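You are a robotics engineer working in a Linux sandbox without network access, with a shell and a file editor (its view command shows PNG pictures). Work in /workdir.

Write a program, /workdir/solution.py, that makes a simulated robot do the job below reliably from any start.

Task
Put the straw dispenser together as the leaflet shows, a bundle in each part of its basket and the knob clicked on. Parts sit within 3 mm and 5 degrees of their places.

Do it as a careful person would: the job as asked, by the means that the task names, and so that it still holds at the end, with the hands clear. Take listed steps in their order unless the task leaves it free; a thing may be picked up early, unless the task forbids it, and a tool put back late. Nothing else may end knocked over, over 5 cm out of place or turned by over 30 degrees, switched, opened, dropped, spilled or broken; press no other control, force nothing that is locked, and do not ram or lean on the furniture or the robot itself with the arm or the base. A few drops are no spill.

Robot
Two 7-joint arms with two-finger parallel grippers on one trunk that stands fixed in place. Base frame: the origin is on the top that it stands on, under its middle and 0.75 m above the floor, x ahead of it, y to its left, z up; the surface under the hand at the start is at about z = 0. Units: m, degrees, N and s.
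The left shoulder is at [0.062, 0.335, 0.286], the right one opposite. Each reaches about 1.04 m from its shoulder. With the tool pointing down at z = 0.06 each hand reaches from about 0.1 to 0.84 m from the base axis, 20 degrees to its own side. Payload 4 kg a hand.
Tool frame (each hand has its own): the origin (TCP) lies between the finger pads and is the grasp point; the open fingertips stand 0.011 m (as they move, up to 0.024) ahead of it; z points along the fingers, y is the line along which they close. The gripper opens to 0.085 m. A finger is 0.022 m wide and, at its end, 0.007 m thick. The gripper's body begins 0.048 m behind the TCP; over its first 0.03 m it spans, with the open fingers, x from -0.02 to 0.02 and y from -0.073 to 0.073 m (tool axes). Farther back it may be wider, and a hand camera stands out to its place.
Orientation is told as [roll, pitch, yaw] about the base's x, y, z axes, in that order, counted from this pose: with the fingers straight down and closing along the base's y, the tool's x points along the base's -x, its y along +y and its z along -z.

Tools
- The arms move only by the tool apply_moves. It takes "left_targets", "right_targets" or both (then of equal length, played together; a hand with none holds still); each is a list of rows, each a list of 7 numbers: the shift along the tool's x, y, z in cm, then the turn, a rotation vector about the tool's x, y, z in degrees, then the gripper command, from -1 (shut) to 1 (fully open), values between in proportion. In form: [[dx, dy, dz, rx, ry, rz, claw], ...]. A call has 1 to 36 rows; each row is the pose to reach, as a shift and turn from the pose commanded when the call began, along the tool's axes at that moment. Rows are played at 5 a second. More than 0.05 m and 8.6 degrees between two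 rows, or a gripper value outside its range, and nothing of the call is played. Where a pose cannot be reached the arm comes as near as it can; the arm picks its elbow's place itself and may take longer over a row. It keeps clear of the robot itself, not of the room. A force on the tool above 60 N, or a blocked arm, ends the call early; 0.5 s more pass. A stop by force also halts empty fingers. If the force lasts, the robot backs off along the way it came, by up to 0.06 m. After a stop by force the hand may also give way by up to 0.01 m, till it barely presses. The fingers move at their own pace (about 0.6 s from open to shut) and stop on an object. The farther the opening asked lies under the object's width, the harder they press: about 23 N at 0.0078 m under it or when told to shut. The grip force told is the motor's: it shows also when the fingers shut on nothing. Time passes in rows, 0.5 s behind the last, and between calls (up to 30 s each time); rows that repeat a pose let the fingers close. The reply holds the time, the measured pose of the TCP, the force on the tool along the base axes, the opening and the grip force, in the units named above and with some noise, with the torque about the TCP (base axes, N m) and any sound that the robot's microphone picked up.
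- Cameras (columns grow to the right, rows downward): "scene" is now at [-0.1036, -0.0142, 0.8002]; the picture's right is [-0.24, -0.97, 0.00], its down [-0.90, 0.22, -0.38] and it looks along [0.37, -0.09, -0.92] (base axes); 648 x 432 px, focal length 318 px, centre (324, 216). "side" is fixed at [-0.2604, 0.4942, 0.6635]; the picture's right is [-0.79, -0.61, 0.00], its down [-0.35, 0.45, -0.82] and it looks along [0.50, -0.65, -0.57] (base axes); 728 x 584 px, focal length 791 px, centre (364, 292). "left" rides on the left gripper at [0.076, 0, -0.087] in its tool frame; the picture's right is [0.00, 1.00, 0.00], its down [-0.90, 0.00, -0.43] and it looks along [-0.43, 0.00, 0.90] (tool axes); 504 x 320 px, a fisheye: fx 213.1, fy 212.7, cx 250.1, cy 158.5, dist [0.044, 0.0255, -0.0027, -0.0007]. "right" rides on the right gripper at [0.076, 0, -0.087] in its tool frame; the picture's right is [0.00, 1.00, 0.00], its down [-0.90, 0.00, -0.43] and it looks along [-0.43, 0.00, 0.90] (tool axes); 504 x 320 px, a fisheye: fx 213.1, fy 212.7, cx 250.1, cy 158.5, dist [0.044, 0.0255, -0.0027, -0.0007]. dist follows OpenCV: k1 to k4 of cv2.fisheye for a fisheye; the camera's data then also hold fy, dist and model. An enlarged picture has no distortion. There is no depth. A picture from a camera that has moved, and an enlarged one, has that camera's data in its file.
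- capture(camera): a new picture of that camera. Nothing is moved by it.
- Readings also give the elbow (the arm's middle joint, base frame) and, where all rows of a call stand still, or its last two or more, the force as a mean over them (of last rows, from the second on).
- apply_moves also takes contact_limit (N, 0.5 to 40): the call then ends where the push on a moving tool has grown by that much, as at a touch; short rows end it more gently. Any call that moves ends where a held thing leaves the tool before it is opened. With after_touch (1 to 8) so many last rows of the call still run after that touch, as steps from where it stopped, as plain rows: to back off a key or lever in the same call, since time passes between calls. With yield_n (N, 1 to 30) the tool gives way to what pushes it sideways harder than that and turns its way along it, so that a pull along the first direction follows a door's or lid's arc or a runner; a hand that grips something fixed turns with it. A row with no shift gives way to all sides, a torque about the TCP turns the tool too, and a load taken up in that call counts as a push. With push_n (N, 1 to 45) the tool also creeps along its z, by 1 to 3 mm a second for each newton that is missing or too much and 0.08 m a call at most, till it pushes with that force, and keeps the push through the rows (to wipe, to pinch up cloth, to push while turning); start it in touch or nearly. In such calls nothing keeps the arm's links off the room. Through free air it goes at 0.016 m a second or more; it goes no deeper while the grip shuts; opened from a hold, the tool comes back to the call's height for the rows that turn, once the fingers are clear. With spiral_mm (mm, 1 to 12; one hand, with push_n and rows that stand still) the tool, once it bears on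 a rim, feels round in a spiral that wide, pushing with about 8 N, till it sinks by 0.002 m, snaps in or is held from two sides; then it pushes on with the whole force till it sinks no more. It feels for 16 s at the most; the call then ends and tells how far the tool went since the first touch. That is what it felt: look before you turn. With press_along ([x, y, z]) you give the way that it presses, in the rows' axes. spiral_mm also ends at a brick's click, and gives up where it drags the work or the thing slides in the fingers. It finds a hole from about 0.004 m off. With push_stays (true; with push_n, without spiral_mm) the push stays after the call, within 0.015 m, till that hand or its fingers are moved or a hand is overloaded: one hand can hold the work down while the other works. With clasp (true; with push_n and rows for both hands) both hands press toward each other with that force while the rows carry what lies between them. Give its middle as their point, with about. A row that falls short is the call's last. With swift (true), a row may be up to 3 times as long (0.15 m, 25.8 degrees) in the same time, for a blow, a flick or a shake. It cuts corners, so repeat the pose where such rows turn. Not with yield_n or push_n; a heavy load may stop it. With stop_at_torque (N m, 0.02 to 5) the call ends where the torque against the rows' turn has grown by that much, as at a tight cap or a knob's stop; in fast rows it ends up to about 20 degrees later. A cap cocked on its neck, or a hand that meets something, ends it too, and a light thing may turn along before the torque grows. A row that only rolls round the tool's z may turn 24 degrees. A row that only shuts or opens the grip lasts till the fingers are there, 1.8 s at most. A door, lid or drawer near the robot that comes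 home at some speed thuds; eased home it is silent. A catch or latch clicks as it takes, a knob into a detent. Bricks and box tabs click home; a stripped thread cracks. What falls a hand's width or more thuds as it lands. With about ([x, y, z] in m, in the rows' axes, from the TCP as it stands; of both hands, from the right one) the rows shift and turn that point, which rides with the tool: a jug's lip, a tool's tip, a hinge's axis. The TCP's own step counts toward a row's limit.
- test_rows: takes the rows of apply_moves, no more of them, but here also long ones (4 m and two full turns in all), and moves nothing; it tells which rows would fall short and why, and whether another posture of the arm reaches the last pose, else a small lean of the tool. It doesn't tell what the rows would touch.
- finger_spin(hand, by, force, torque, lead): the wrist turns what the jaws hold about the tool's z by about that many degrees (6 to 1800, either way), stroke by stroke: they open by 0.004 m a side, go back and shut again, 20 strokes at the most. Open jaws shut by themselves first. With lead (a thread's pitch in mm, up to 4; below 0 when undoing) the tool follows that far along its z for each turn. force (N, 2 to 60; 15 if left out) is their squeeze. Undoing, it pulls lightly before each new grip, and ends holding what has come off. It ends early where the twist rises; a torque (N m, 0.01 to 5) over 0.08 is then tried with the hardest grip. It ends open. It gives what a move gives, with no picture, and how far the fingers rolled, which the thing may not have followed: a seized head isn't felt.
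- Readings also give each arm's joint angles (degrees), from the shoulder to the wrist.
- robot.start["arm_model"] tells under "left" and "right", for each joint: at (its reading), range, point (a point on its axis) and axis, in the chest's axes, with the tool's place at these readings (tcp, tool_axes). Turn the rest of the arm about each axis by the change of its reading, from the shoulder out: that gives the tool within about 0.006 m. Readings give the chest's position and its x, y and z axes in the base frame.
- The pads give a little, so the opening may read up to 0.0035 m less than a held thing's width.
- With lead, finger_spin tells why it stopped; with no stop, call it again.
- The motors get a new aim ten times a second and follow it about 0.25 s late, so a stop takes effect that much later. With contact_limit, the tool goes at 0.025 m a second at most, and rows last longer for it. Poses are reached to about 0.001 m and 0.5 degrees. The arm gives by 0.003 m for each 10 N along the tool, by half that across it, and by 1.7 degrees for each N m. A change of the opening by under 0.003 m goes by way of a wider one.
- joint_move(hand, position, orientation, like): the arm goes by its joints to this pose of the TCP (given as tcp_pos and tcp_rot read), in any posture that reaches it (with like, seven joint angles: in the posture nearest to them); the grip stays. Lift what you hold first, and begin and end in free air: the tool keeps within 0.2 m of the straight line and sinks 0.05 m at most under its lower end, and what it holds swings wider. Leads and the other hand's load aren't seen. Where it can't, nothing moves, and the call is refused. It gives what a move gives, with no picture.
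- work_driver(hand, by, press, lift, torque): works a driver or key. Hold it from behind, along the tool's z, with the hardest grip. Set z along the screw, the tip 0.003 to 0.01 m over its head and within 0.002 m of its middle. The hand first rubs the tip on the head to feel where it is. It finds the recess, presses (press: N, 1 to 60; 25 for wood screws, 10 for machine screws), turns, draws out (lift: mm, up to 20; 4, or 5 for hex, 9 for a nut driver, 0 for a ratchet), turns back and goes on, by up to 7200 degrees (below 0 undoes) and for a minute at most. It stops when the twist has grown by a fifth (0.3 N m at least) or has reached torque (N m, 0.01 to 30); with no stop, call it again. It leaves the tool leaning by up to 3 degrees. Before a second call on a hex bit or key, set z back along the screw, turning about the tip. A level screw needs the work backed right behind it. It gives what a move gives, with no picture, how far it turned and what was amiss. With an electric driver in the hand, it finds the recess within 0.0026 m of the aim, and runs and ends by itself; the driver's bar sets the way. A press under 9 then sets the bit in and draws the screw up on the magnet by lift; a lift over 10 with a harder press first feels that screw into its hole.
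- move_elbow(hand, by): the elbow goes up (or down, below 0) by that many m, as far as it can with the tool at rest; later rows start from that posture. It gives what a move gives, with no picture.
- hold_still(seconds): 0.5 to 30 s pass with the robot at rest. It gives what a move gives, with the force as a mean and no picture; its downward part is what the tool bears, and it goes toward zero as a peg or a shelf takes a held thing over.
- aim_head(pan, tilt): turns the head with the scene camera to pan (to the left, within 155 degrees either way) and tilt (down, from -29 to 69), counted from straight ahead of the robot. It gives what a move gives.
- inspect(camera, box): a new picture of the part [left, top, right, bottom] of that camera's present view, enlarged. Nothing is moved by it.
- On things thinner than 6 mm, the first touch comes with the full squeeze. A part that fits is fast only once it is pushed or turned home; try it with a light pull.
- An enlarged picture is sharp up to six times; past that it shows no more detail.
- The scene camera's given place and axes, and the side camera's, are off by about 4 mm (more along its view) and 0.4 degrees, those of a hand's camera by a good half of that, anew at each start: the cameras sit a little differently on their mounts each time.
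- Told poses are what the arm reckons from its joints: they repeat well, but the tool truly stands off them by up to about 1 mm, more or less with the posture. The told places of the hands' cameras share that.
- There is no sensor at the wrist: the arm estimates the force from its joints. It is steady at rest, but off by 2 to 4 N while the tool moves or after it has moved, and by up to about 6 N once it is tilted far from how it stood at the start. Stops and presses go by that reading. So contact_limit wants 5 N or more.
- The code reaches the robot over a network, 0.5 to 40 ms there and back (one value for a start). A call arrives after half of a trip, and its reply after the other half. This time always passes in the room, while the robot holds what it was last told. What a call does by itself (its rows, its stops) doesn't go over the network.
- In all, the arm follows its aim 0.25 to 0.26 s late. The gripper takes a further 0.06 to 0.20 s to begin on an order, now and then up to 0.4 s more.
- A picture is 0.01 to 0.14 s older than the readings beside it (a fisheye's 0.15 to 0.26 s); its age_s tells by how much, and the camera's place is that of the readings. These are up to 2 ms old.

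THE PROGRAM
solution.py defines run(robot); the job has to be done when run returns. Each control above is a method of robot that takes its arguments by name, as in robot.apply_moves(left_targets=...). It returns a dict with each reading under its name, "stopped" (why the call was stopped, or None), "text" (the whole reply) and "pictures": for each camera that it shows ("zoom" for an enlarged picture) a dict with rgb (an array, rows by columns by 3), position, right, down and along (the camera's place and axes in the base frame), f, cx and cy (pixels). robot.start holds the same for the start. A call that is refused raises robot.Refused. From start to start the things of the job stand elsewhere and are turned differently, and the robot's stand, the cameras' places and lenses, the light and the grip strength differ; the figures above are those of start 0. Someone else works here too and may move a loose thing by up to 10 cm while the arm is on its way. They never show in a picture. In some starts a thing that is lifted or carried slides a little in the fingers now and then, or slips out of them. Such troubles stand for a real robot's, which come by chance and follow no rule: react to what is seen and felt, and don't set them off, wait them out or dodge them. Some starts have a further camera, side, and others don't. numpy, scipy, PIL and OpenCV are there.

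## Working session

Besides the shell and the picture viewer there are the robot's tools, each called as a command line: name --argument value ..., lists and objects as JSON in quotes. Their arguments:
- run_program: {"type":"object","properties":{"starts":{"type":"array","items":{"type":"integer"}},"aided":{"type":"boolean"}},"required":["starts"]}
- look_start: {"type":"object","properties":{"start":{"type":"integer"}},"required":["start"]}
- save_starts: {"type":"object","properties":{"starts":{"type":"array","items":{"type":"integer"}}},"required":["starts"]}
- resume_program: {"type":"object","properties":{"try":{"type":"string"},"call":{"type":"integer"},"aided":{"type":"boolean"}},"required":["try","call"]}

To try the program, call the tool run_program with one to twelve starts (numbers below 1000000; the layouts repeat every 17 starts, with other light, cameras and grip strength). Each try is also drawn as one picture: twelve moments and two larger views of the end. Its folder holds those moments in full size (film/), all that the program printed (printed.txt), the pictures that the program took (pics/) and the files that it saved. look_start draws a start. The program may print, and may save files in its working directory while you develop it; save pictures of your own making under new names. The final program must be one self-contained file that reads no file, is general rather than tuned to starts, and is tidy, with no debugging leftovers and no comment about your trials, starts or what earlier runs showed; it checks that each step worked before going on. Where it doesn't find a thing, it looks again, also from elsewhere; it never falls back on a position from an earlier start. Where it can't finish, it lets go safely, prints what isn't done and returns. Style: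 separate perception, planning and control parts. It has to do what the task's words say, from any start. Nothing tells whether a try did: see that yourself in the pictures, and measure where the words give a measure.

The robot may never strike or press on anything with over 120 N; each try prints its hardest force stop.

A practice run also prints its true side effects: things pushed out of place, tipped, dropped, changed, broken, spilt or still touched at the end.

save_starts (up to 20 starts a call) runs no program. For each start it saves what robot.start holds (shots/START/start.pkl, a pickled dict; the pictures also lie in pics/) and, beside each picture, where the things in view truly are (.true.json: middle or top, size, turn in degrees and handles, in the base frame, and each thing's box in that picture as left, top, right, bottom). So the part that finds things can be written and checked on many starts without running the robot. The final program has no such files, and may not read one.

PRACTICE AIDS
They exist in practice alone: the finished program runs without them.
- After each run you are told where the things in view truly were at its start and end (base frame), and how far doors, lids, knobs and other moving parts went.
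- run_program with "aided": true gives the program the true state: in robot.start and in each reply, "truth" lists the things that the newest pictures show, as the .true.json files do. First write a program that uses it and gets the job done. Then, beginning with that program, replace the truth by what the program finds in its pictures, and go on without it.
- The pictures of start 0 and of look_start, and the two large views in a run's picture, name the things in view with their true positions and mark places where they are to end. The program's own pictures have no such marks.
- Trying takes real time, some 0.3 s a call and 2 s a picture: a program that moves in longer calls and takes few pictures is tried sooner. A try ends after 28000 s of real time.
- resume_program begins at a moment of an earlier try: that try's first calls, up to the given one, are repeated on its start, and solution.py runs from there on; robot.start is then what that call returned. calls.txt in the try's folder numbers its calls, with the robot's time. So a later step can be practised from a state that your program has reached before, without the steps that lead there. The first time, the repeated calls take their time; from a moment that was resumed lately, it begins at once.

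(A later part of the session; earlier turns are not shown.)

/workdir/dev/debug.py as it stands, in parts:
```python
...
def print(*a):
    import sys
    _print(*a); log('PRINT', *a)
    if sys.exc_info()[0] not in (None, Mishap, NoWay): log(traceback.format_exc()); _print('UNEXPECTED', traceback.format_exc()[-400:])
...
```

run_program --starts '[6800,6802,6804,6806,6807,6810,6812,6813,6814,6816]'

```text
start 6800: the program ran to its end; ended at 654 s after 410 calls; force stops 0; side effects: none; picture: runs/035_start6800/film.png
truly, at the start (base frame, m): dispenser foot middle [0.325, -0.219, 0.011], turned -103.0 degrees; clear straw jar middle [0.389, -0.147, 0.028], turned -176.0 degrees; lift basket middle [0.149, 0.186, 0.076], turned 108.0 degrees; straw bundle middle [0.358, 0.165, 0.059], turned -90.0 degrees; straw bundle middle [0.358, 0.113, 0.059], turned -90.0 degrees; straw bundle middle [0.358, 0.061, 0.059], turned -90.0 degrees; domed lid middle [0.121, -0.032, 0.011], turned 64.0 degrees; lift knob middle [0.252, 0.029, 0.02], turned -2.0 degrees; straw dispenser leaflet middle [0.52, -0.108, 0.133], turned -87.0 degrees; straw board middle [0.31, 0.065, 0.02], turned -90.0 degrees; standing paper napkin middle [0.349, -0.44, 0.09], its own corners [[0.348, -0.408, 0.04], [0.353, -0.472, 0.04], [0.355, -0.482, 0.138], [0.342, -0.398, 0.138]], 8% lying open; napkin box base middle [0.492, 0.262, 0.007], turned -90.0 degrees; salt shaker middle [0.57, -0.4, 0.044], turned -90.0 degrees; full napkin box middle [0.35, -0.44, 0.035], turned -82.0 degrees; napkin box middle [0.649, 0.237, 0.03], turned -97.0 degrees; pepper shaker middle [0.58, -0.47, 0.044], turned -90.0 degrees
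truly, at the end (base frame, m): dispenser foot middle [0.325, -0.219, 0.011], turned -103.0 degrees; clear straw jar middle [0.325, -0.219, 0.067], turned 79.0 degrees; lift basket middle [0.325, -0.218, 0.088], turned 48.0 degrees; straw bundle middle [0.312, -0.223, 0.066], turned -120.0 degrees; straw bundle middle [0.334, -0.227, 0.066], turned -106.0 degrees; straw bundle middle [0.327, -0.206, 0.066], turned -90.0 degrees; domed lid middle [0.325, -0.218, 0.131], turned 19.0 degrees; lift knob middle [0.325, -0.218, 0.164], turned -47.0 degrees; standing paper napkin middle [0.349, -0.44, 0.09], its own corners [[0.348, -0.408, 0.04], [0.353, -0.472, 0.04], [0.355, -0.482, 0.138], [0.342, -0.398, 0.138]], 8% lying open; napkin wrapper middle [0.288, 0.538, 0.019]; napkin stack middle [0.285, 0.546, 0.017]; full napkin box middle [0.35, -0.44, 0.035], turned -82.0 degrees; boxed napkin stack middle [0.35, -0.44, 0.022]; open paper napkin middle [0.34, -0.68, 0.001], its own corners [[0.243, -0.568, 0.0], [0.228, -0.777, 0.0], [0.437, -0.792, 0.0], [0.452, -0.583, 0.0]], 100% lying open; full napkin box base middle [0.35, -0.44, 0.007], turned -82.0 degrees; spray bottle trigger middle [0.602, -0.795, 0.225], turned to -0.0 degrees (shut 0.0, open 20.0)
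truly, parts that move: spray bottle trigger turns from 0 (shut) to 20 (open) degrees: -0 at the start, -0 to -0 on the way, -0 at the end
The dispenser is together.

start 6802: the program ran to its end; ended at 558 s after 349 calls; force stops 0; side effects: none; picture: runs/035_start6802/film.png
truly, at the start (base frame, m): dispenser foot middle [0.192, -0.181, 0.011], turned -33.0 degrees; clear straw jar middle [0.359, -0.061, 0.059], turned 48.0 degrees; lift basket middle [0.267, 0.118, 0.084], turned 31.0 degrees; straw bundle middle [0.358, 0.265, 0.059], turned -90.0 degrees; straw bundle middle [0.358, 0.213, 0.059], turned -90.0 degrees; straw bundle middle [0.358, 0.161, 0.059], turned -90.0 degrees; domed lid middle [0.077, 0.21, 0.011], turned 134.0 degrees; lift knob middle [0.327, 0.343, 0.012], turned -144.0 degrees; napkin box base middle [0.487, 0.366, 0.007], turned -96.0 degrees; napkin box middle [0.641, 0.326, 0.03], turned -102.0 degrees; straw dispenser leaflet middle [0.577, 0.007, 0.133], turned -100.0 degrees; standing paper napkin middle [0.349, -0.34, 0.09], its own corners [[0.348, -0.308, 0.04], [0.353, -0.372, 0.04], [0.355, -0.382, 0.138], [0.342, -0.298, 0.138]], 8% lying open; straw board middle [0.31, 0.165, 0.02], turned -90.0 degrees; full napkin box middle [0.35, -0.34, 0.035], turned -82.0 degrees; boxed napkin stack middle [0.35, -0.34, 0.022]; full napkin box base middle [0.35, -0.34, 0.007], turned -82.0 degrees
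truly, at the end (base frame, m): dispenser foot middle [0.192, -0.181, 0.011], turned -33.0 degrees; clear straw jar middle [0.192, -0.181, 0.067], turned 17.0 degrees; lift basket middle [0.192, -0.181, 0.088], turned 2.0 degrees; straw bundle middle [0.181, -0.175, 0.066], turned 167.0 degrees; straw bundle middle [0.193, -0.195, 0.066], turned -74.0 degrees; straw bundle middle [0.203, -0.173, 0.066], turned -121.0 degrees; domed lid middle [0.193, -0.182, 0.131], turned 134.0 degrees; lift knob middle [0.192, -0.181, 0.164], turned -114.0 degrees; standing paper napkin middle [0.349, -0.34, 0.09], its own corners [[0.348, -0.308, 0.04], [0.353, -0.372, 0.04], [0.355, -0.382, 0.138], [0.342, -0.298, 0.138]], 8% lying open; napkin wrapper middle [0.288, 0.638, 0.019]; open paper napkin middle [0.34, -0.58, 0.001], its own corners [[0.243, -0.468, 0.0], [0.228, -0.677, 0.0], [0.437, -0.692, 0.0], [0.452, -0.483, 0.0]], 100% lying open; spray bottle trigger middle [0.602, -0.695, 0.225], turned to -0.0 degrees (shut 0.0, open 20.0); napkin stack middle [0.285, 0.646, 0.017]; full napkin box middle [0.35, -0.34, 0.035], turned -82.0 degrees
truly, parts that move: spray bottle trigger turns from 0 (shut) to 20 (open) degrees: -0 at the start, -0 to -0 on the way, -0 at the end
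The dispenser is together.

start 6804: the program ran to its end; ended at 561 s after 366 calls; force stops 0; side effects: none; picture: runs/035_start6804/film.png
truly, at the start (base frame, m): dispenser foot middle [0.276, -0.185, 0.011], turned 168.0 degrees; clear straw jar middle [0.39, -0.114, 0.059], turned 91.0 degrees; lift basket middle [0.296, 0.126, 0.084], turned -146.0 degrees; straw bundle middle [0.357, 0.242, 0.059], turned -90.0 degrees; straw bundle middle [0.358, 0.19, 0.059], turned -90.0 degrees; straw bundle middle [0.358, 0.138, 0.059], turned -90.0 degrees; domed lid middle [0.164, 0.317, 0.011], turned -169.0 degrees; lift knob middle [0.225, 0.217, 0.02], turned 28.0 degrees; straw dispenser leaflet middle [0.55, 0.0, 0.133], turned -90.0 degrees; napkin box base middle [0.503, 0.34, 0.007], turned -94.0 degrees; standing paper napkin middle [0.349, -0.34, 0.09], its own corners [[0.348, -0.308, 0.04], [0.353, -0.372, 0.04], [0.355, -0.382, 0.138], [0.342, -0.298, 0.138]], 8% lying open; napkin box middle [0.658, 0.304, 0.03], turned -101.0 degrees; salt shaker middle [0.57, -0.3, 0.044], turned -90.0 degrees; full napkin box middle [0.35, -0.34, 0.035], turned -82.0 degrees; boxed napkin stack middle [0.35, -0.34, 0.022]; full napkin box base middle [0.35, -0.34, 0.007], turned -82.0 degrees
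truly, at the end (base frame, m): dispenser foot middle [0.276, -0.185, 0.011], turned 168.0 degrees; clear straw jar middle [0.276, -0.185, 0.067], turned 76.0 degrees; lift basket middle [0.277, -0.185, 0.088], turned -176.0 degrees; straw bundle middle [0.267, -0.191, 0.066], turned -132.0 degrees; straw bundle middle [0.288, -0.191, 0.066], turned -104.0 degrees; straw bundle middle [0.278, -0.173, 0.066], turned -71.0 degrees; domed lid middle [0.276, -0.185, 0.131], turned -169.0 degrees; lift knob middle [0.277, -0.185, 0.164], turned -17.0 degrees; standing paper napkin middle [0.349, -0.34, 0.09], its own corners [[0.348, -0.308, 0.04], [0.353, -0.372, 0.04], [0.355, -0.382, 0.138], [0.342, -0.298, 0.138]], 8% lying open; napkin wrapper middle [0.288, 0.638, 0.019]; open paper napkin middle [0.34, -0.58, 0.001], its own corners [[0.243, -0.468, 0.0], [0.228, -0.677, 0.0], [0.437, -0.692, 0.0], [0.452, -0.483, 0.0]], 100% lying open; spray bottle trigger middle [0.602, -0.695, 0.225], turned to -0.0 degrees (shut 0.0, open 20.0); napkin stack middle [0.285, 0.646, 0.017]; full napkin box middle [0.35, -0.34, 0.035], turned -82.0 degrees
truly, parts that move: spray bottle trigger turns from 0 (shut) to 20 (open) degrees: -0 at the start, -0 to -0 on the way, -0 at the end
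The dispenser is together.

start 6806: the program ran to its end; ended at 536 s after 357 calls; force stops 0; side effects: none; picture: runs/035_start6806/film.png
truly, at the start (base frame, m): dispenser foot middle [0.183, -0.117, 0.011], turned 5.0 degrees; clear straw jar middle [0.195, 0.025, 0.067], turned 178.0 degrees; lift basket middle [-0.001, -0.101, 0.076], turned 90.0 degrees; straw bundle middle [0.222, 0.202, 0.059], turned -90.0 degrees; straw bundle middle [0.222, 0.15, 0.059], turned -90.0 degrees; straw bundle middle [0.222, 0.098, 0.059], turned -90.0 degrees; domed lid middle [0.025, 0.147, 0.011], turned 140.0 degrees; lift knob middle [0.134, 0.235, 0.02], turned -106.0 degrees; napkin box middle [0.476, 0.311, 0.03], turned -108.0 degrees; salt shaker middle [0.42, -0.35, 0.044], turned -90.0 degrees; straw dispenser leaflet middle [0.386, -0.069, 0.133], turned -89.0 degrees; napkin box base middle [0.327, 0.365, 0.007], turned -101.0 degrees; pepper shaker middle [0.43, -0.42, 0.044], turned -90.0 degrees; straw board middle [0.174, 0.102, 0.02], turned -90.0 degrees; standing paper napkin middle [0.199, -0.39, 0.09], its own corners [[0.198, -0.358, 0.04], [0.203, -0.422, 0.04], [0.205, -0.432, 0.138], [0.192, -0.348, 0.138]], 8% lying open; full napkin box middle [0.2, -0.39, 0.035], turned -82.0 degrees
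truly, at the end (base frame, m): dispenser foot middle [0.183, -0.117, 0.011], turned 5.0 degrees; clear straw jar middle [0.183, -0.118, 0.067], turned 162.0 degrees; lift basket middle [0.183, -0.118, 0.088], turned 90.0 degrees; straw bundle middle [0.176, -0.129, 0.066], turned -105.0 degrees; straw bundle middle [0.176, -0.106, 0.066], turned 45.0 degrees; straw bundle middle [0.194, -0.118, 0.066], turned -135.0 degrees; domed lid middle [0.183, -0.117, 0.131], turned 109.0 degrees; lift knob middle [0.183, -0.118, 0.164], turned -121.0 degrees; spray bottle trigger middle [0.452, -0.745, 0.225], turned to -0.0 degrees (shut 0.0, open 20.0); standing paper napkin middle [0.199, -0.39, 0.09], its own corners [[0.198, -0.358, 0.04], [0.203, -0.422, 0.04], [0.205, -0.432, 0.138], [0.192, -0.348, 0.138]], 8% lying open; spray bottle middle [0.44, -0.71, 0.135], turned 110.0 degrees; open paper napkin middle [0.19, -0.63, 0.001], its own corners [[0.093, -0.518, 0.0], [0.078, -0.727, 0.0], [0.287, -0.742, 0.0], [0.302, -0.533, 0.0]], 100% lying open; full napkin box middle [0.2, -0.39, 0.035], turned -82.0 degrees; napkin wrapper middle [0.138, 0.588, 0.019]; sponge middle [0.41, -0.56, 0.016]; napkin box base middle [0.327, 0.365, 0.007], turned -101.0 degrees
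truly, parts that move: spray bottle trigger turns from 0 (shut) to 20 (open) degrees: -0 at the start, -0 to -0 on the way, -0 at the end
The dispenser is together.

start 6807: the program ran to its end; ended at 512 s after 339 calls; force stops 0; side effects: none; picture: runs/035_start6807/film.png
truly, at the start (base frame, m): dispenser foot middle [0.29, -0.215, 0.011], turned -160.0 degrees; clear straw jar middle [0.301, 0.287, 0.063], turned -7.0 degrees; lift basket middle [0.291, -0.093, 0.076], turned 0.0 degrees; straw bundle middle [0.307, 0.22, 0.059], turned -95.0 degrees; straw bundle middle [0.302, 0.169, 0.059], turned -95.0 degrees; straw bundle middle [0.298, 0.117, 0.059], turned -95.0 degrees; domed lid middle [0.214, 0.196, 0.019], turned 7.0 degrees; lift knob middle [0.365, 0.197, 0.012], turned 90.0 degrees; straw dispenser leaflet middle [0.502, -0.024, 0.133], turned -90.0 degrees; standing paper napkin middle [0.299, -0.39, 0.09], its own corners [[0.298, -0.358, 0.04], [0.303, -0.422, 0.04], [0.305, -0.432, 0.138], [0.292, -0.348, 0.138]], 8% lying open; salt shaker middle [0.52, -0.35, 0.044], turned -90.0 degrees; full napkin box middle [0.3, -0.39, 0.035], turned -82.0 degrees; straw board middle [0.25, 0.125, 0.02], turned -95.0 degrees; boxed napkin stack middle [0.3, -0.39, 0.022]; pepper shaker middle [0.53, -0.42, 0.044], turned -90.0 degrees; napkin box middle [0.591, 0.293, 0.03], turned -115.0 degrees
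truly, at the end (base frame, m): dispenser foot middle [0.29, -0.215, 0.011], turned -160.0 degrees; clear straw jar middle [0.29, -0.215, 0.067], turned -93.0 degrees; lift basket middle [0.291, -0.215, 0.088], turned 0.0 degrees; straw bundle middle [0.28, -0.207, 0.066], turned -159.0 degrees; straw bundle middle [0.291, -0.227, 0.066], turned 22.0 degrees; straw bundle middle [0.302, -0.208, 0.066], turned -98.0 degrees; domed lid middle [0.291, -0.214, 0.131], turned -38.0 degrees; lift knob middle [0.291, -0.215, 0.164], turned 76.0 degrees; standing paper napkin middle [0.299, -0.39, 0.09], its own corners [[0.298, -0.358, 0.04], [0.303, -0.422, 0.04], [0.305, -0.432, 0.138], [0.292, -0.348, 0.138]], 8% lying open; spray bottle trigger middle [0.553, -0.744, 0.225], turned to -0.0 degrees (shut 0.0, open 20.0); napkin wrapper middle [0.238, 0.588, 0.019]; napkin stack middle [0.235, 0.596, 0.017]; open paper napkin middle [0.29, -0.63, 0.001], its own corners [[0.193, -0.518, 0.0], [0.178, -0.727, 0.0], [0.387, -0.742, 0.0], [0.402, -0.533, 0.0]], 100% lying open; full napkin box middle [0.3, -0.39, 0.035], turned -82.0 degrees; boxed napkin stack middle [0.3, -0.39, 0.022]; spray bottle middle [0.54, -0.71, 0.135], turned 110.0 degrees
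truly, parts that move: spray bottle trigger turns from 0 (shut) to 20 (open) degrees: -0 at the start, -0 to -0 on the way, -0 at the end
The dispenser is together.

start 6810: the program ran to its end; ended at 515 s after 345 calls; force stops 0; side effects: none; picture: runs/035_start6810/film.png
truly, at the start (base frame, m): dispenser foot middle [0.233, -0.095, 0.011], turned 150.0 degrees; clear straw jar middle [0.323, -0.221, 0.059], turned 17.0 degrees; lift basket middle [0.288, 0.046, 0.084], turned -79.0 degrees; straw bundle middle [0.358, 0.265, 0.059], turned -90.0 degrees; straw bundle middle [0.358, 0.213, 0.059], turned -90.0 degrees; straw bundle middle [0.358, 0.161, 0.059], turned -90.0 degrees; domed lid middle [0.352, -0.041, 0.011], turned -171.0 degrees; lift knob middle [0.325, 0.342, 0.012], turned 159.0 degrees; straw dispenser leaflet middle [0.521, -0.029, 0.133], turned -91.0 degrees; standing paper napkin middle [0.349, -0.34, 0.09], its own corners [[0.348, -0.308, 0.04], [0.353, -0.372, 0.04], [0.355, -0.382, 0.138], [0.342, -0.298, 0.138]], 8% lying open; straw board middle [0.31, 0.165, 0.02], turned -90.0 degrees; salt shaker middle [0.57, -0.3, 0.044], turned -90.0 degrees; full napkin box middle [0.35, -0.34, 0.035], turned -82.0 degrees; boxed napkin stack middle [0.35, -0.34, 0.022]; full napkin box base middle [0.35, -0.34, 0.007], turned -82.0 degrees; pepper shaker middle [0.58, -0.37, 0.044], turned -90.0 degrees
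truly, at the end (base frame, m): dispenser foot middle [0.233, -0.095, 0.011], turned 150.0 degrees; clear straw jar middle [0.233, -0.095, 0.067], turned 17.0 degrees; lift basket middle [0.233, -0.095, 0.088], turned -93.0 degrees; straw bundle middle [0.24, -0.084, 0.066], turned -101.0 degrees; straw bundle middle [0.22, -0.095, 0.066], turned -75.0 degrees; straw bundle middle [0.239, -0.107, 0.066], turned -45.0 degrees; domed lid middle [0.233, -0.095, 0.131], turned -179.0 degrees; lift knob middle [0.233, -0.095, 0.164], turned -171.0 degrees; standing paper napkin middle [0.349, -0.34, 0.09], its own corners [[0.348, -0.308, 0.04], [0.353, -0.372, 0.04], [0.355, -0.382, 0.138], [0.342, -0.298, 0.138]], 8% lying open; napkin wrapper middle [0.288, 0.638, 0.019]; open paper napkin middle [0.34, -0.58, 0.001], its own corners [[0.243, -0.468, 0.0], [0.228, -0.677, 0.0], [0.437, -0.692, 0.0], [0.452, -0.483, 0.0]], 100% lying open; spray bottle trigger middle [0.602, -0.695, 0.225], turned to -0.0 degrees (shut 0.0, open 20.0); napkin stack middle [0.285, 0.646, 0.017]; full napkin box middle [0.35, -0.34, 0.035], turned -82.0 degrees; napkin box base middle [0.463, 0.418, 0.007], turned -103.0 degrees
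truly, parts that move: spray bottle trigger turns from 0 (shut) to 20 (open) degrees: -0 at the start, -0 to -0 on the way, -0 at the end
The dispenser is together.

start 6812: the program ran to its end; ended at 543 s after 355 calls; force stops 0; side effects: none; picture: runs/035_start6812/film.png
truly, at the start (base frame, m): dispenser foot middle [0.207, -0.071, 0.011], turned 176.0 degrees; clear straw jar middle [0.334, -0.091, 0.059], turned -25.0 degrees; lift basket middle [0.071, 0.086, 0.076], turned -128.0 degrees; straw bundle middle [0.376, 0.262, 0.059], turned -93.0 degrees; straw bundle middle [0.374, 0.21, 0.059], turned -93.0 degrees; straw bundle middle [0.371, 0.158, 0.059], turned -93.0 degrees; domed lid middle [0.373, 0.042, 0.019], turned 6.0 degrees; lift knob middle [0.205, 0.058, 0.013], turned 26.0 degrees; straw dispenser leaflet middle [0.541, 0.033, 0.133], turned -88.0 degrees; napkin box base middle [0.489, 0.404, 0.007], turned -98.0 degrees; straw board middle [0.324, 0.164, 0.02], turned -93.0 degrees; napkin box middle [0.641, 0.358, 0.03], turned -105.0 degrees; salt shaker middle [0.57, -0.3, 0.044], turned -90.0 degrees; standing paper napkin middle [0.349, -0.34, 0.09], its own corners [[0.348, -0.308, 0.04], [0.353, -0.372, 0.04], [0.355, -0.382, 0.138], [0.342, -0.298, 0.138]], 8% lying open; full napkin box middle [0.35, -0.34, 0.035], turned -82.0 degrees; boxed napkin stack middle [0.35, -0.34, 0.022]
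truly, at the end (base frame, m): dispenser foot middle [0.207, -0.071, 0.011], turned 176.0 degrees; clear straw jar middle [0.208, -0.071, 0.067], turned -45.0 degrees; lift basket middle [0.208, -0.071, 0.088], turned -159.0 degrees; straw bundle middle [0.203, -0.059, 0.066], turned -84.0 degrees; straw bundle middle [0.221, -0.074, 0.066], turned -89.0 degrees; straw bundle middle [0.2, -0.081, 0.066], turned -84.0 degrees; domed lid middle [0.208, -0.071, 0.131], turned 21.0 degrees; lift knob middle [0.208, -0.071, 0.164], turned 136.0 degrees; standing paper napkin middle [0.349, -0.34, 0.09], its own corners [[0.348, -0.308, 0.04], [0.353, -0.372, 0.04], [0.355, -0.382, 0.138], [0.342, -0.298, 0.138]], 8% lying open; napkin wrapper middle [0.288, 0.638, 0.019]; open paper napkin middle [0.34, -0.58, 0.001], its own corners [[0.243, -0.468, 0.0], [0.228, -0.677, 0.0], [0.437, -0.692, 0.0], [0.452, -0.483, 0.0]], 100% lying open; spray bottle trigger middle [0.602, -0.695, 0.225], turned to -0.0 degrees (shut 0.0, open 20.0); napkin stack middle [0.285, 0.646, 0.017]; full napkin box middle [0.35, -0.34, 0.035], turned -82.0 degrees
truly, parts that move: spray bottle trigger turns from 0 (shut) to 20 (open) degrees: -0 at the start, -0 to -0 on the way, -0 at the end
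The dispenser is together.

start 6813: the program ran to its end; ended at 513 s after 338 calls; force stops 0; side effects: none; picture: runs/035_start6813/film.png
truly, at the start (base frame, m): dispenser foot middle [0.376, -0.207, 0.011], turned 179.0 degrees; clear straw jar middle [0.199, -0.111, 0.059], turned 101.0 degrees; lift basket middle [0.171, 0.084, 0.076], turned -165.0 degrees; straw bundle middle [0.358, 0.265, 0.059], turned -90.0 degrees; straw bundle middle [0.358, 0.213, 0.059], turned -90.0 degrees; straw bundle middle [0.358, 0.161, 0.059], turned -90.0 degrees; domed lid middle [0.242, 0.197, 0.019], turned -130.0 degrees; lift knob middle [0.231, 0.293, 0.02], turned 125.0 degrees; standing paper napkin middle [0.349, -0.34, 0.09], its own corners [[0.348, -0.308, 0.04], [0.353, -0.372, 0.04], [0.355, -0.382, 0.138], [0.342, -0.298, 0.138]], 8% lying open; full napkin box middle [0.35, -0.34, 0.035], turned -82.0 degrees; salt shaker middle [0.57, -0.3, 0.044], turned -90.0 degrees; boxed napkin stack middle [0.35, -0.34, 0.022]; straw dispenser leaflet middle [0.572, 0.028, 0.133], turned -95.0 degrees; full napkin box base middle [0.35, -0.34, 0.007], turned -82.0 degrees; straw board middle [0.31, 0.165, 0.02], turned -90.0 degrees; pepper shaker middle [0.58, -0.37, 0.044], turned -90.0 degrees
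truly, at the end (base frame, m): dispenser foot middle [0.376, -0.207, 0.011], turned 179.0 degrees; clear straw jar middle [0.377, -0.207, 0.067], turned 117.0 degrees; lift basket middle [0.377, -0.207, 0.088], turned 134.0 degrees; straw bundle middle [0.387, -0.197, 0.066], turned -130.0 degrees; straw bundle middle [0.381, -0.22, 0.066], turned -150.0 degrees; straw bundle middle [0.364, -0.203, 0.066], turned 147.0 degrees; domed lid middle [0.377, -0.207, 0.131], turned -175.0 degrees; lift knob middle [0.377, -0.207, 0.164], turned 65.0 degrees; standing paper napkin middle [0.349, -0.34, 0.09], its own corners [[0.348, -0.308, 0.04], [0.353, -0.372, 0.04], [0.355, -0.382, 0.138], [0.342, -0.298, 0.138]], 8% lying open; napkin wrapper middle [0.288, 0.638, 0.019]; open paper napkin middle [0.34, -0.58, 0.001], its own corners [[0.243, -0.468, 0.0], [0.228, -0.677, 0.0], [0.437, -0.692, 0.0], [0.452, -0.483, 0.0]], 100% lying open; napkin stack middle [0.285, 0.646, 0.017]; spray bottle trigger middle [0.602, -0.695, 0.225], turned to -0.0 degrees (shut 0.0, open 20.0); full napkin box middle [0.35, -0.34, 0.035], turned -82.0 degrees; napkin box base middle [0.459, 0.397, 0.007], turned -96.0 degrees
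truly, parts that move: spray bottle trigger turns from 0 (shut) to 20 (open) degrees: -0 at the start, -0 to -0 on the way, -0 at the end
The dispenser is together.

start 6814: the program ran to its end; ended at 543 s after 347 calls; force stops 0; side effects: none; picture: runs/035_start6814/film.png
truly, at the start (base frame, m): dispenser foot middle [0.318, -0.154, 0.011], turned 131.0 degrees; clear straw jar middle [0.349, 0.004, 0.063], turned 64.0 degrees; lift basket middle [0.174, 0.214, 0.076], turned 70.0 degrees; straw bundle middle [0.358, 0.265, 0.059], turned -90.0 degrees; straw bundle middle [0.358, 0.213, 0.059], turned -90.0 degrees; straw bundle middle [0.358, 0.161, 0.059], turned -90.0 degrees; domed lid middle [0.247, -0.027, 0.011], turned 49.0 degrees; lift knob middle [0.267, 0.047, 0.02], turned -99.0 degrees; standing paper napkin middle [0.349, -0.34, 0.09], its own corners [[0.348, -0.308, 0.04], [0.353, -0.372, 0.04], [0.355, -0.382, 0.138], [0.342, -0.298, 0.138]], 8% lying open; full napkin box middle [0.35, -0.34, 0.035], turned -82.0 degrees; salt shaker middle [0.57, -0.3, 0.044], turned -90.0 degrees; straw dispenser leaflet middle [0.569, 0.033, 0.133], turned -96.0 degrees; boxed napkin stack middle [0.35, -0.34, 0.022]; full napkin box base middle [0.35, -0.34, 0.007], turned -82.0 degrees; pepper shaker middle [0.58, -0.37, 0.044], turned -90.0 degrees; straw board middle [0.31, 0.165, 0.02], turned -90.0 degrees
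truly, at the end (base frame, m): dispenser foot middle [0.318, -0.154, 0.011], turned 131.0 degrees; clear straw jar middle [0.319, -0.154, 0.067], turned 66.0 degrees; lift basket middle [0.318, -0.154, 0.088], turned 24.0 degrees; straw bundle middle [0.324, -0.166, 0.066], turned -61.0 degrees; straw bundle middle [0.305, -0.154, 0.066], turned -75.0 degrees; straw bundle middle [0.325, -0.143, 0.066], turned -105.0 degrees; domed lid middle [0.319, -0.154, 0.131], turned 48.0 degrees; lift knob middle [0.318, -0.154, 0.164], turned -129.0 degrees; standing paper napkin middle [0.349, -0.34, 0.09], its own corners [[0.348, -0.308, 0.04], [0.353, -0.372, 0.04], [0.355, -0.382, 0.138], [0.342, -0.298, 0.138]], 8% lying open; napkin wrapper middle [0.288, 0.638, 0.019]; open paper napkin middle [0.34, -0.58, 0.001], its own corners [[0.243, -0.468, 0.0], [0.228, -0.677, 0.0], [0.437, -0.692, 0.0], [0.452, -0.483, 0.0]], 100% lying open; spray bottle trigger middle [0.603, -0.694, 0.225], turned to -0.0 degrees (shut 0.0, open 20.0); napkin stack middle [0.285, 0.646, 0.017]; napkin box base middle [0.451, 0.409, 0.007], turned -92.0 degrees; full napkin box middle [0.35, -0.34, 0.035], turned -82.0 degrees
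truly, parts that move: spray bottle trigger turns from 0 (shut) to 20 (open) degrees: -0 at the start, -0 to -0 on the way, -0 at the end
The dispenser is together.

start 6816: the program ran to its end; ended at 605 s after 396 calls; force stops 0; side effects: none; picture: runs/035_start6816/film.png
truly, at the start (base frame, m): dispenser foot middle [0.235, -0.086, 0.011], turned 36.0 degrees; clear straw jar middle [0.111, 0.036, 0.059], turned 8.0 degrees; lift basket middle [0.128, 0.219, 0.076], turned -63.0 degrees; straw bundle middle [0.358, 0.265, 0.059], turned -90.0 degrees; straw bundle middle [0.358, 0.213, 0.059], turned -90.0 degrees; straw bundle middle [0.358, 0.161, 0.059], turned -90.0 degrees; domed lid middle [0.389, -0.075, 0.011], turned -34.0 degrees; lift knob middle [0.193, 0.293, 0.012], turned 134.0 degrees; straw dispenser leaflet middle [0.551, -0.01, 0.133], turned -89.0 degrees; napkin box middle [0.59, 0.343, 0.03], turned -103.0 degrees; standing paper napkin middle [0.349, -0.34, 0.09], its own corners [[0.348, -0.308, 0.04], [0.353, -0.372, 0.04], [0.355, -0.382, 0.138], [0.342, -0.298, 0.138]], 8% lying open; napkin box base middle [0.437, 0.385, 0.007], turned -97.0 degrees; salt shaker middle [0.57, -0.3, 0.044], turned -90.0 degrees; full napkin box middle [0.35, -0.34, 0.035], turned -82.0 degrees; boxed napkin stack middle [0.35, -0.34, 0.022]; full napkin box base middle [0.35, -0.34, 0.007], turned -82.0 degrees
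truly, at the end (base frame, m): dispenser foot middle [0.235, -0.086, 0.011], turned 36.0 degrees; clear straw jar middle [0.236, -0.086, 0.067], turned -19.0 degrees; lift basket middle [0.236, -0.086, 0.088], turned -76.0 degrees; straw bundle middle [0.223, -0.088, 0.066], turned -160.0 degrees; straw bundle middle [0.245, -0.095, 0.066], turned -121.0 degrees; straw bundle middle [0.24, -0.073, 0.066], turned -91.0 degrees; domed lid middle [0.235, -0.086, 0.131], turned -48.0 degrees; lift knob middle [0.236, -0.086, 0.164], turned 110.0 degrees; standing paper napkin middle [0.349, -0.34, 0.09], its own corners [[0.348, -0.308, 0.04], [0.353, -0.372, 0.04], [0.355, -0.382, 0.138], [0.342, -0.298, 0.138]], 8% lying open; napkin wrapper middle [0.288, 0.638, 0.019]; open paper napkin middle [0.34, -0.58, 0.001], its own corners [[0.243, -0.468, 0.0], [0.228, -0.677, 0.0], [0.437, -0.692, 0.0], [0.452, -0.483, 0.0]], 100% lying open; napkin stack middle [0.285, 0.646, 0.017]; spray bottle trigger middle [0.602, -0.695, 0.225], turned to -0.0 degrees (shut 0.0, open 20.0); napkin box base middle [0.437, 0.385, 0.007], turned -97.0 degrees; full napkin box middle [0.35, -0.34, 0.035], turned -82.0 degrees
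truly, parts that move: spray bottle trigger turns from 0 (shut) to 20 (open) degrees: -0 at the start, -0 to -0 on the way, -0 at the end
jar: the jar slipped out of the fingers.
The dispenser is together.
```

```bash
cd /workdir && cp solution.py keep/solution_035.py && cp -r src src_035; python3 -c "print([(n,n%17) for n in (8501,8503,8505,8508,8509,8511,8515,8517,8524,8529)])"
```

```text
[(8501, 1), (8503, 3), (8505, 5), (8508, 8), (8509, 9), (8511, 11), (8515, 15), (8517, 0), (8524, 7), (8529, 12)]
```

View /workdir/runs/035_start6816/film.png

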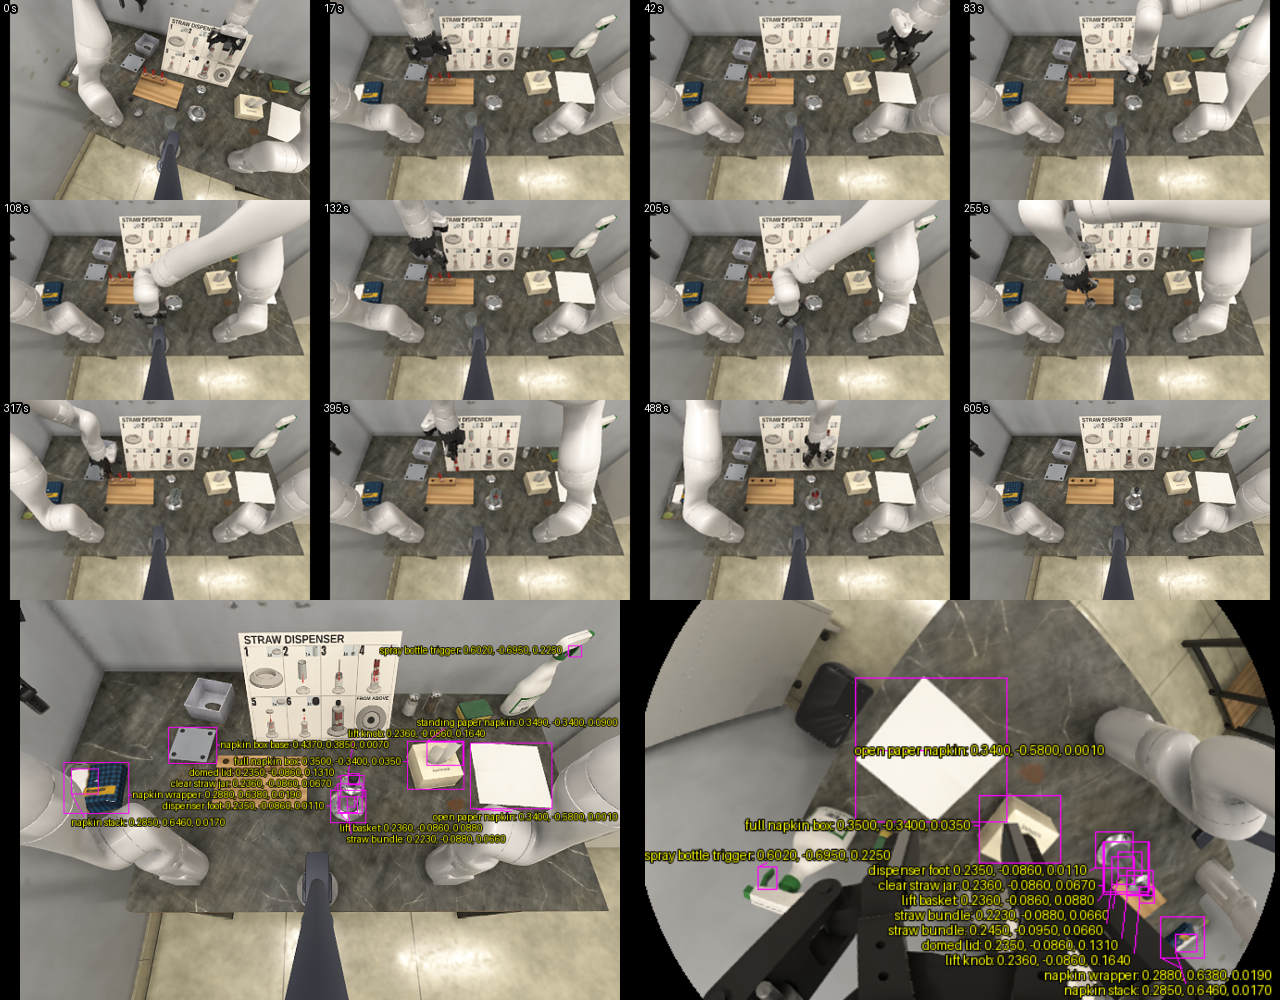

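```bash
cd /workdir && cmp solution.py keep/solution_035.py && echo same && wc -l solution.py && free -m && df -h /workdir | tail -1 && ls runs | tail -12
```

```text
same
2035 solution.py
               total        used        free      shared  buff/cache   available
Mem:            3984         353        3490          13         384        3631
Swap:              0           0           0
/dev/vda        252G  9.2G   72G  12% /
034_start5107
034_start5112
035_start6800
035_start6802
035_start6804
035_start6806
035_start6807
035_start6810
035_start6812
035_start6813
035_start6814
035_start6816
```

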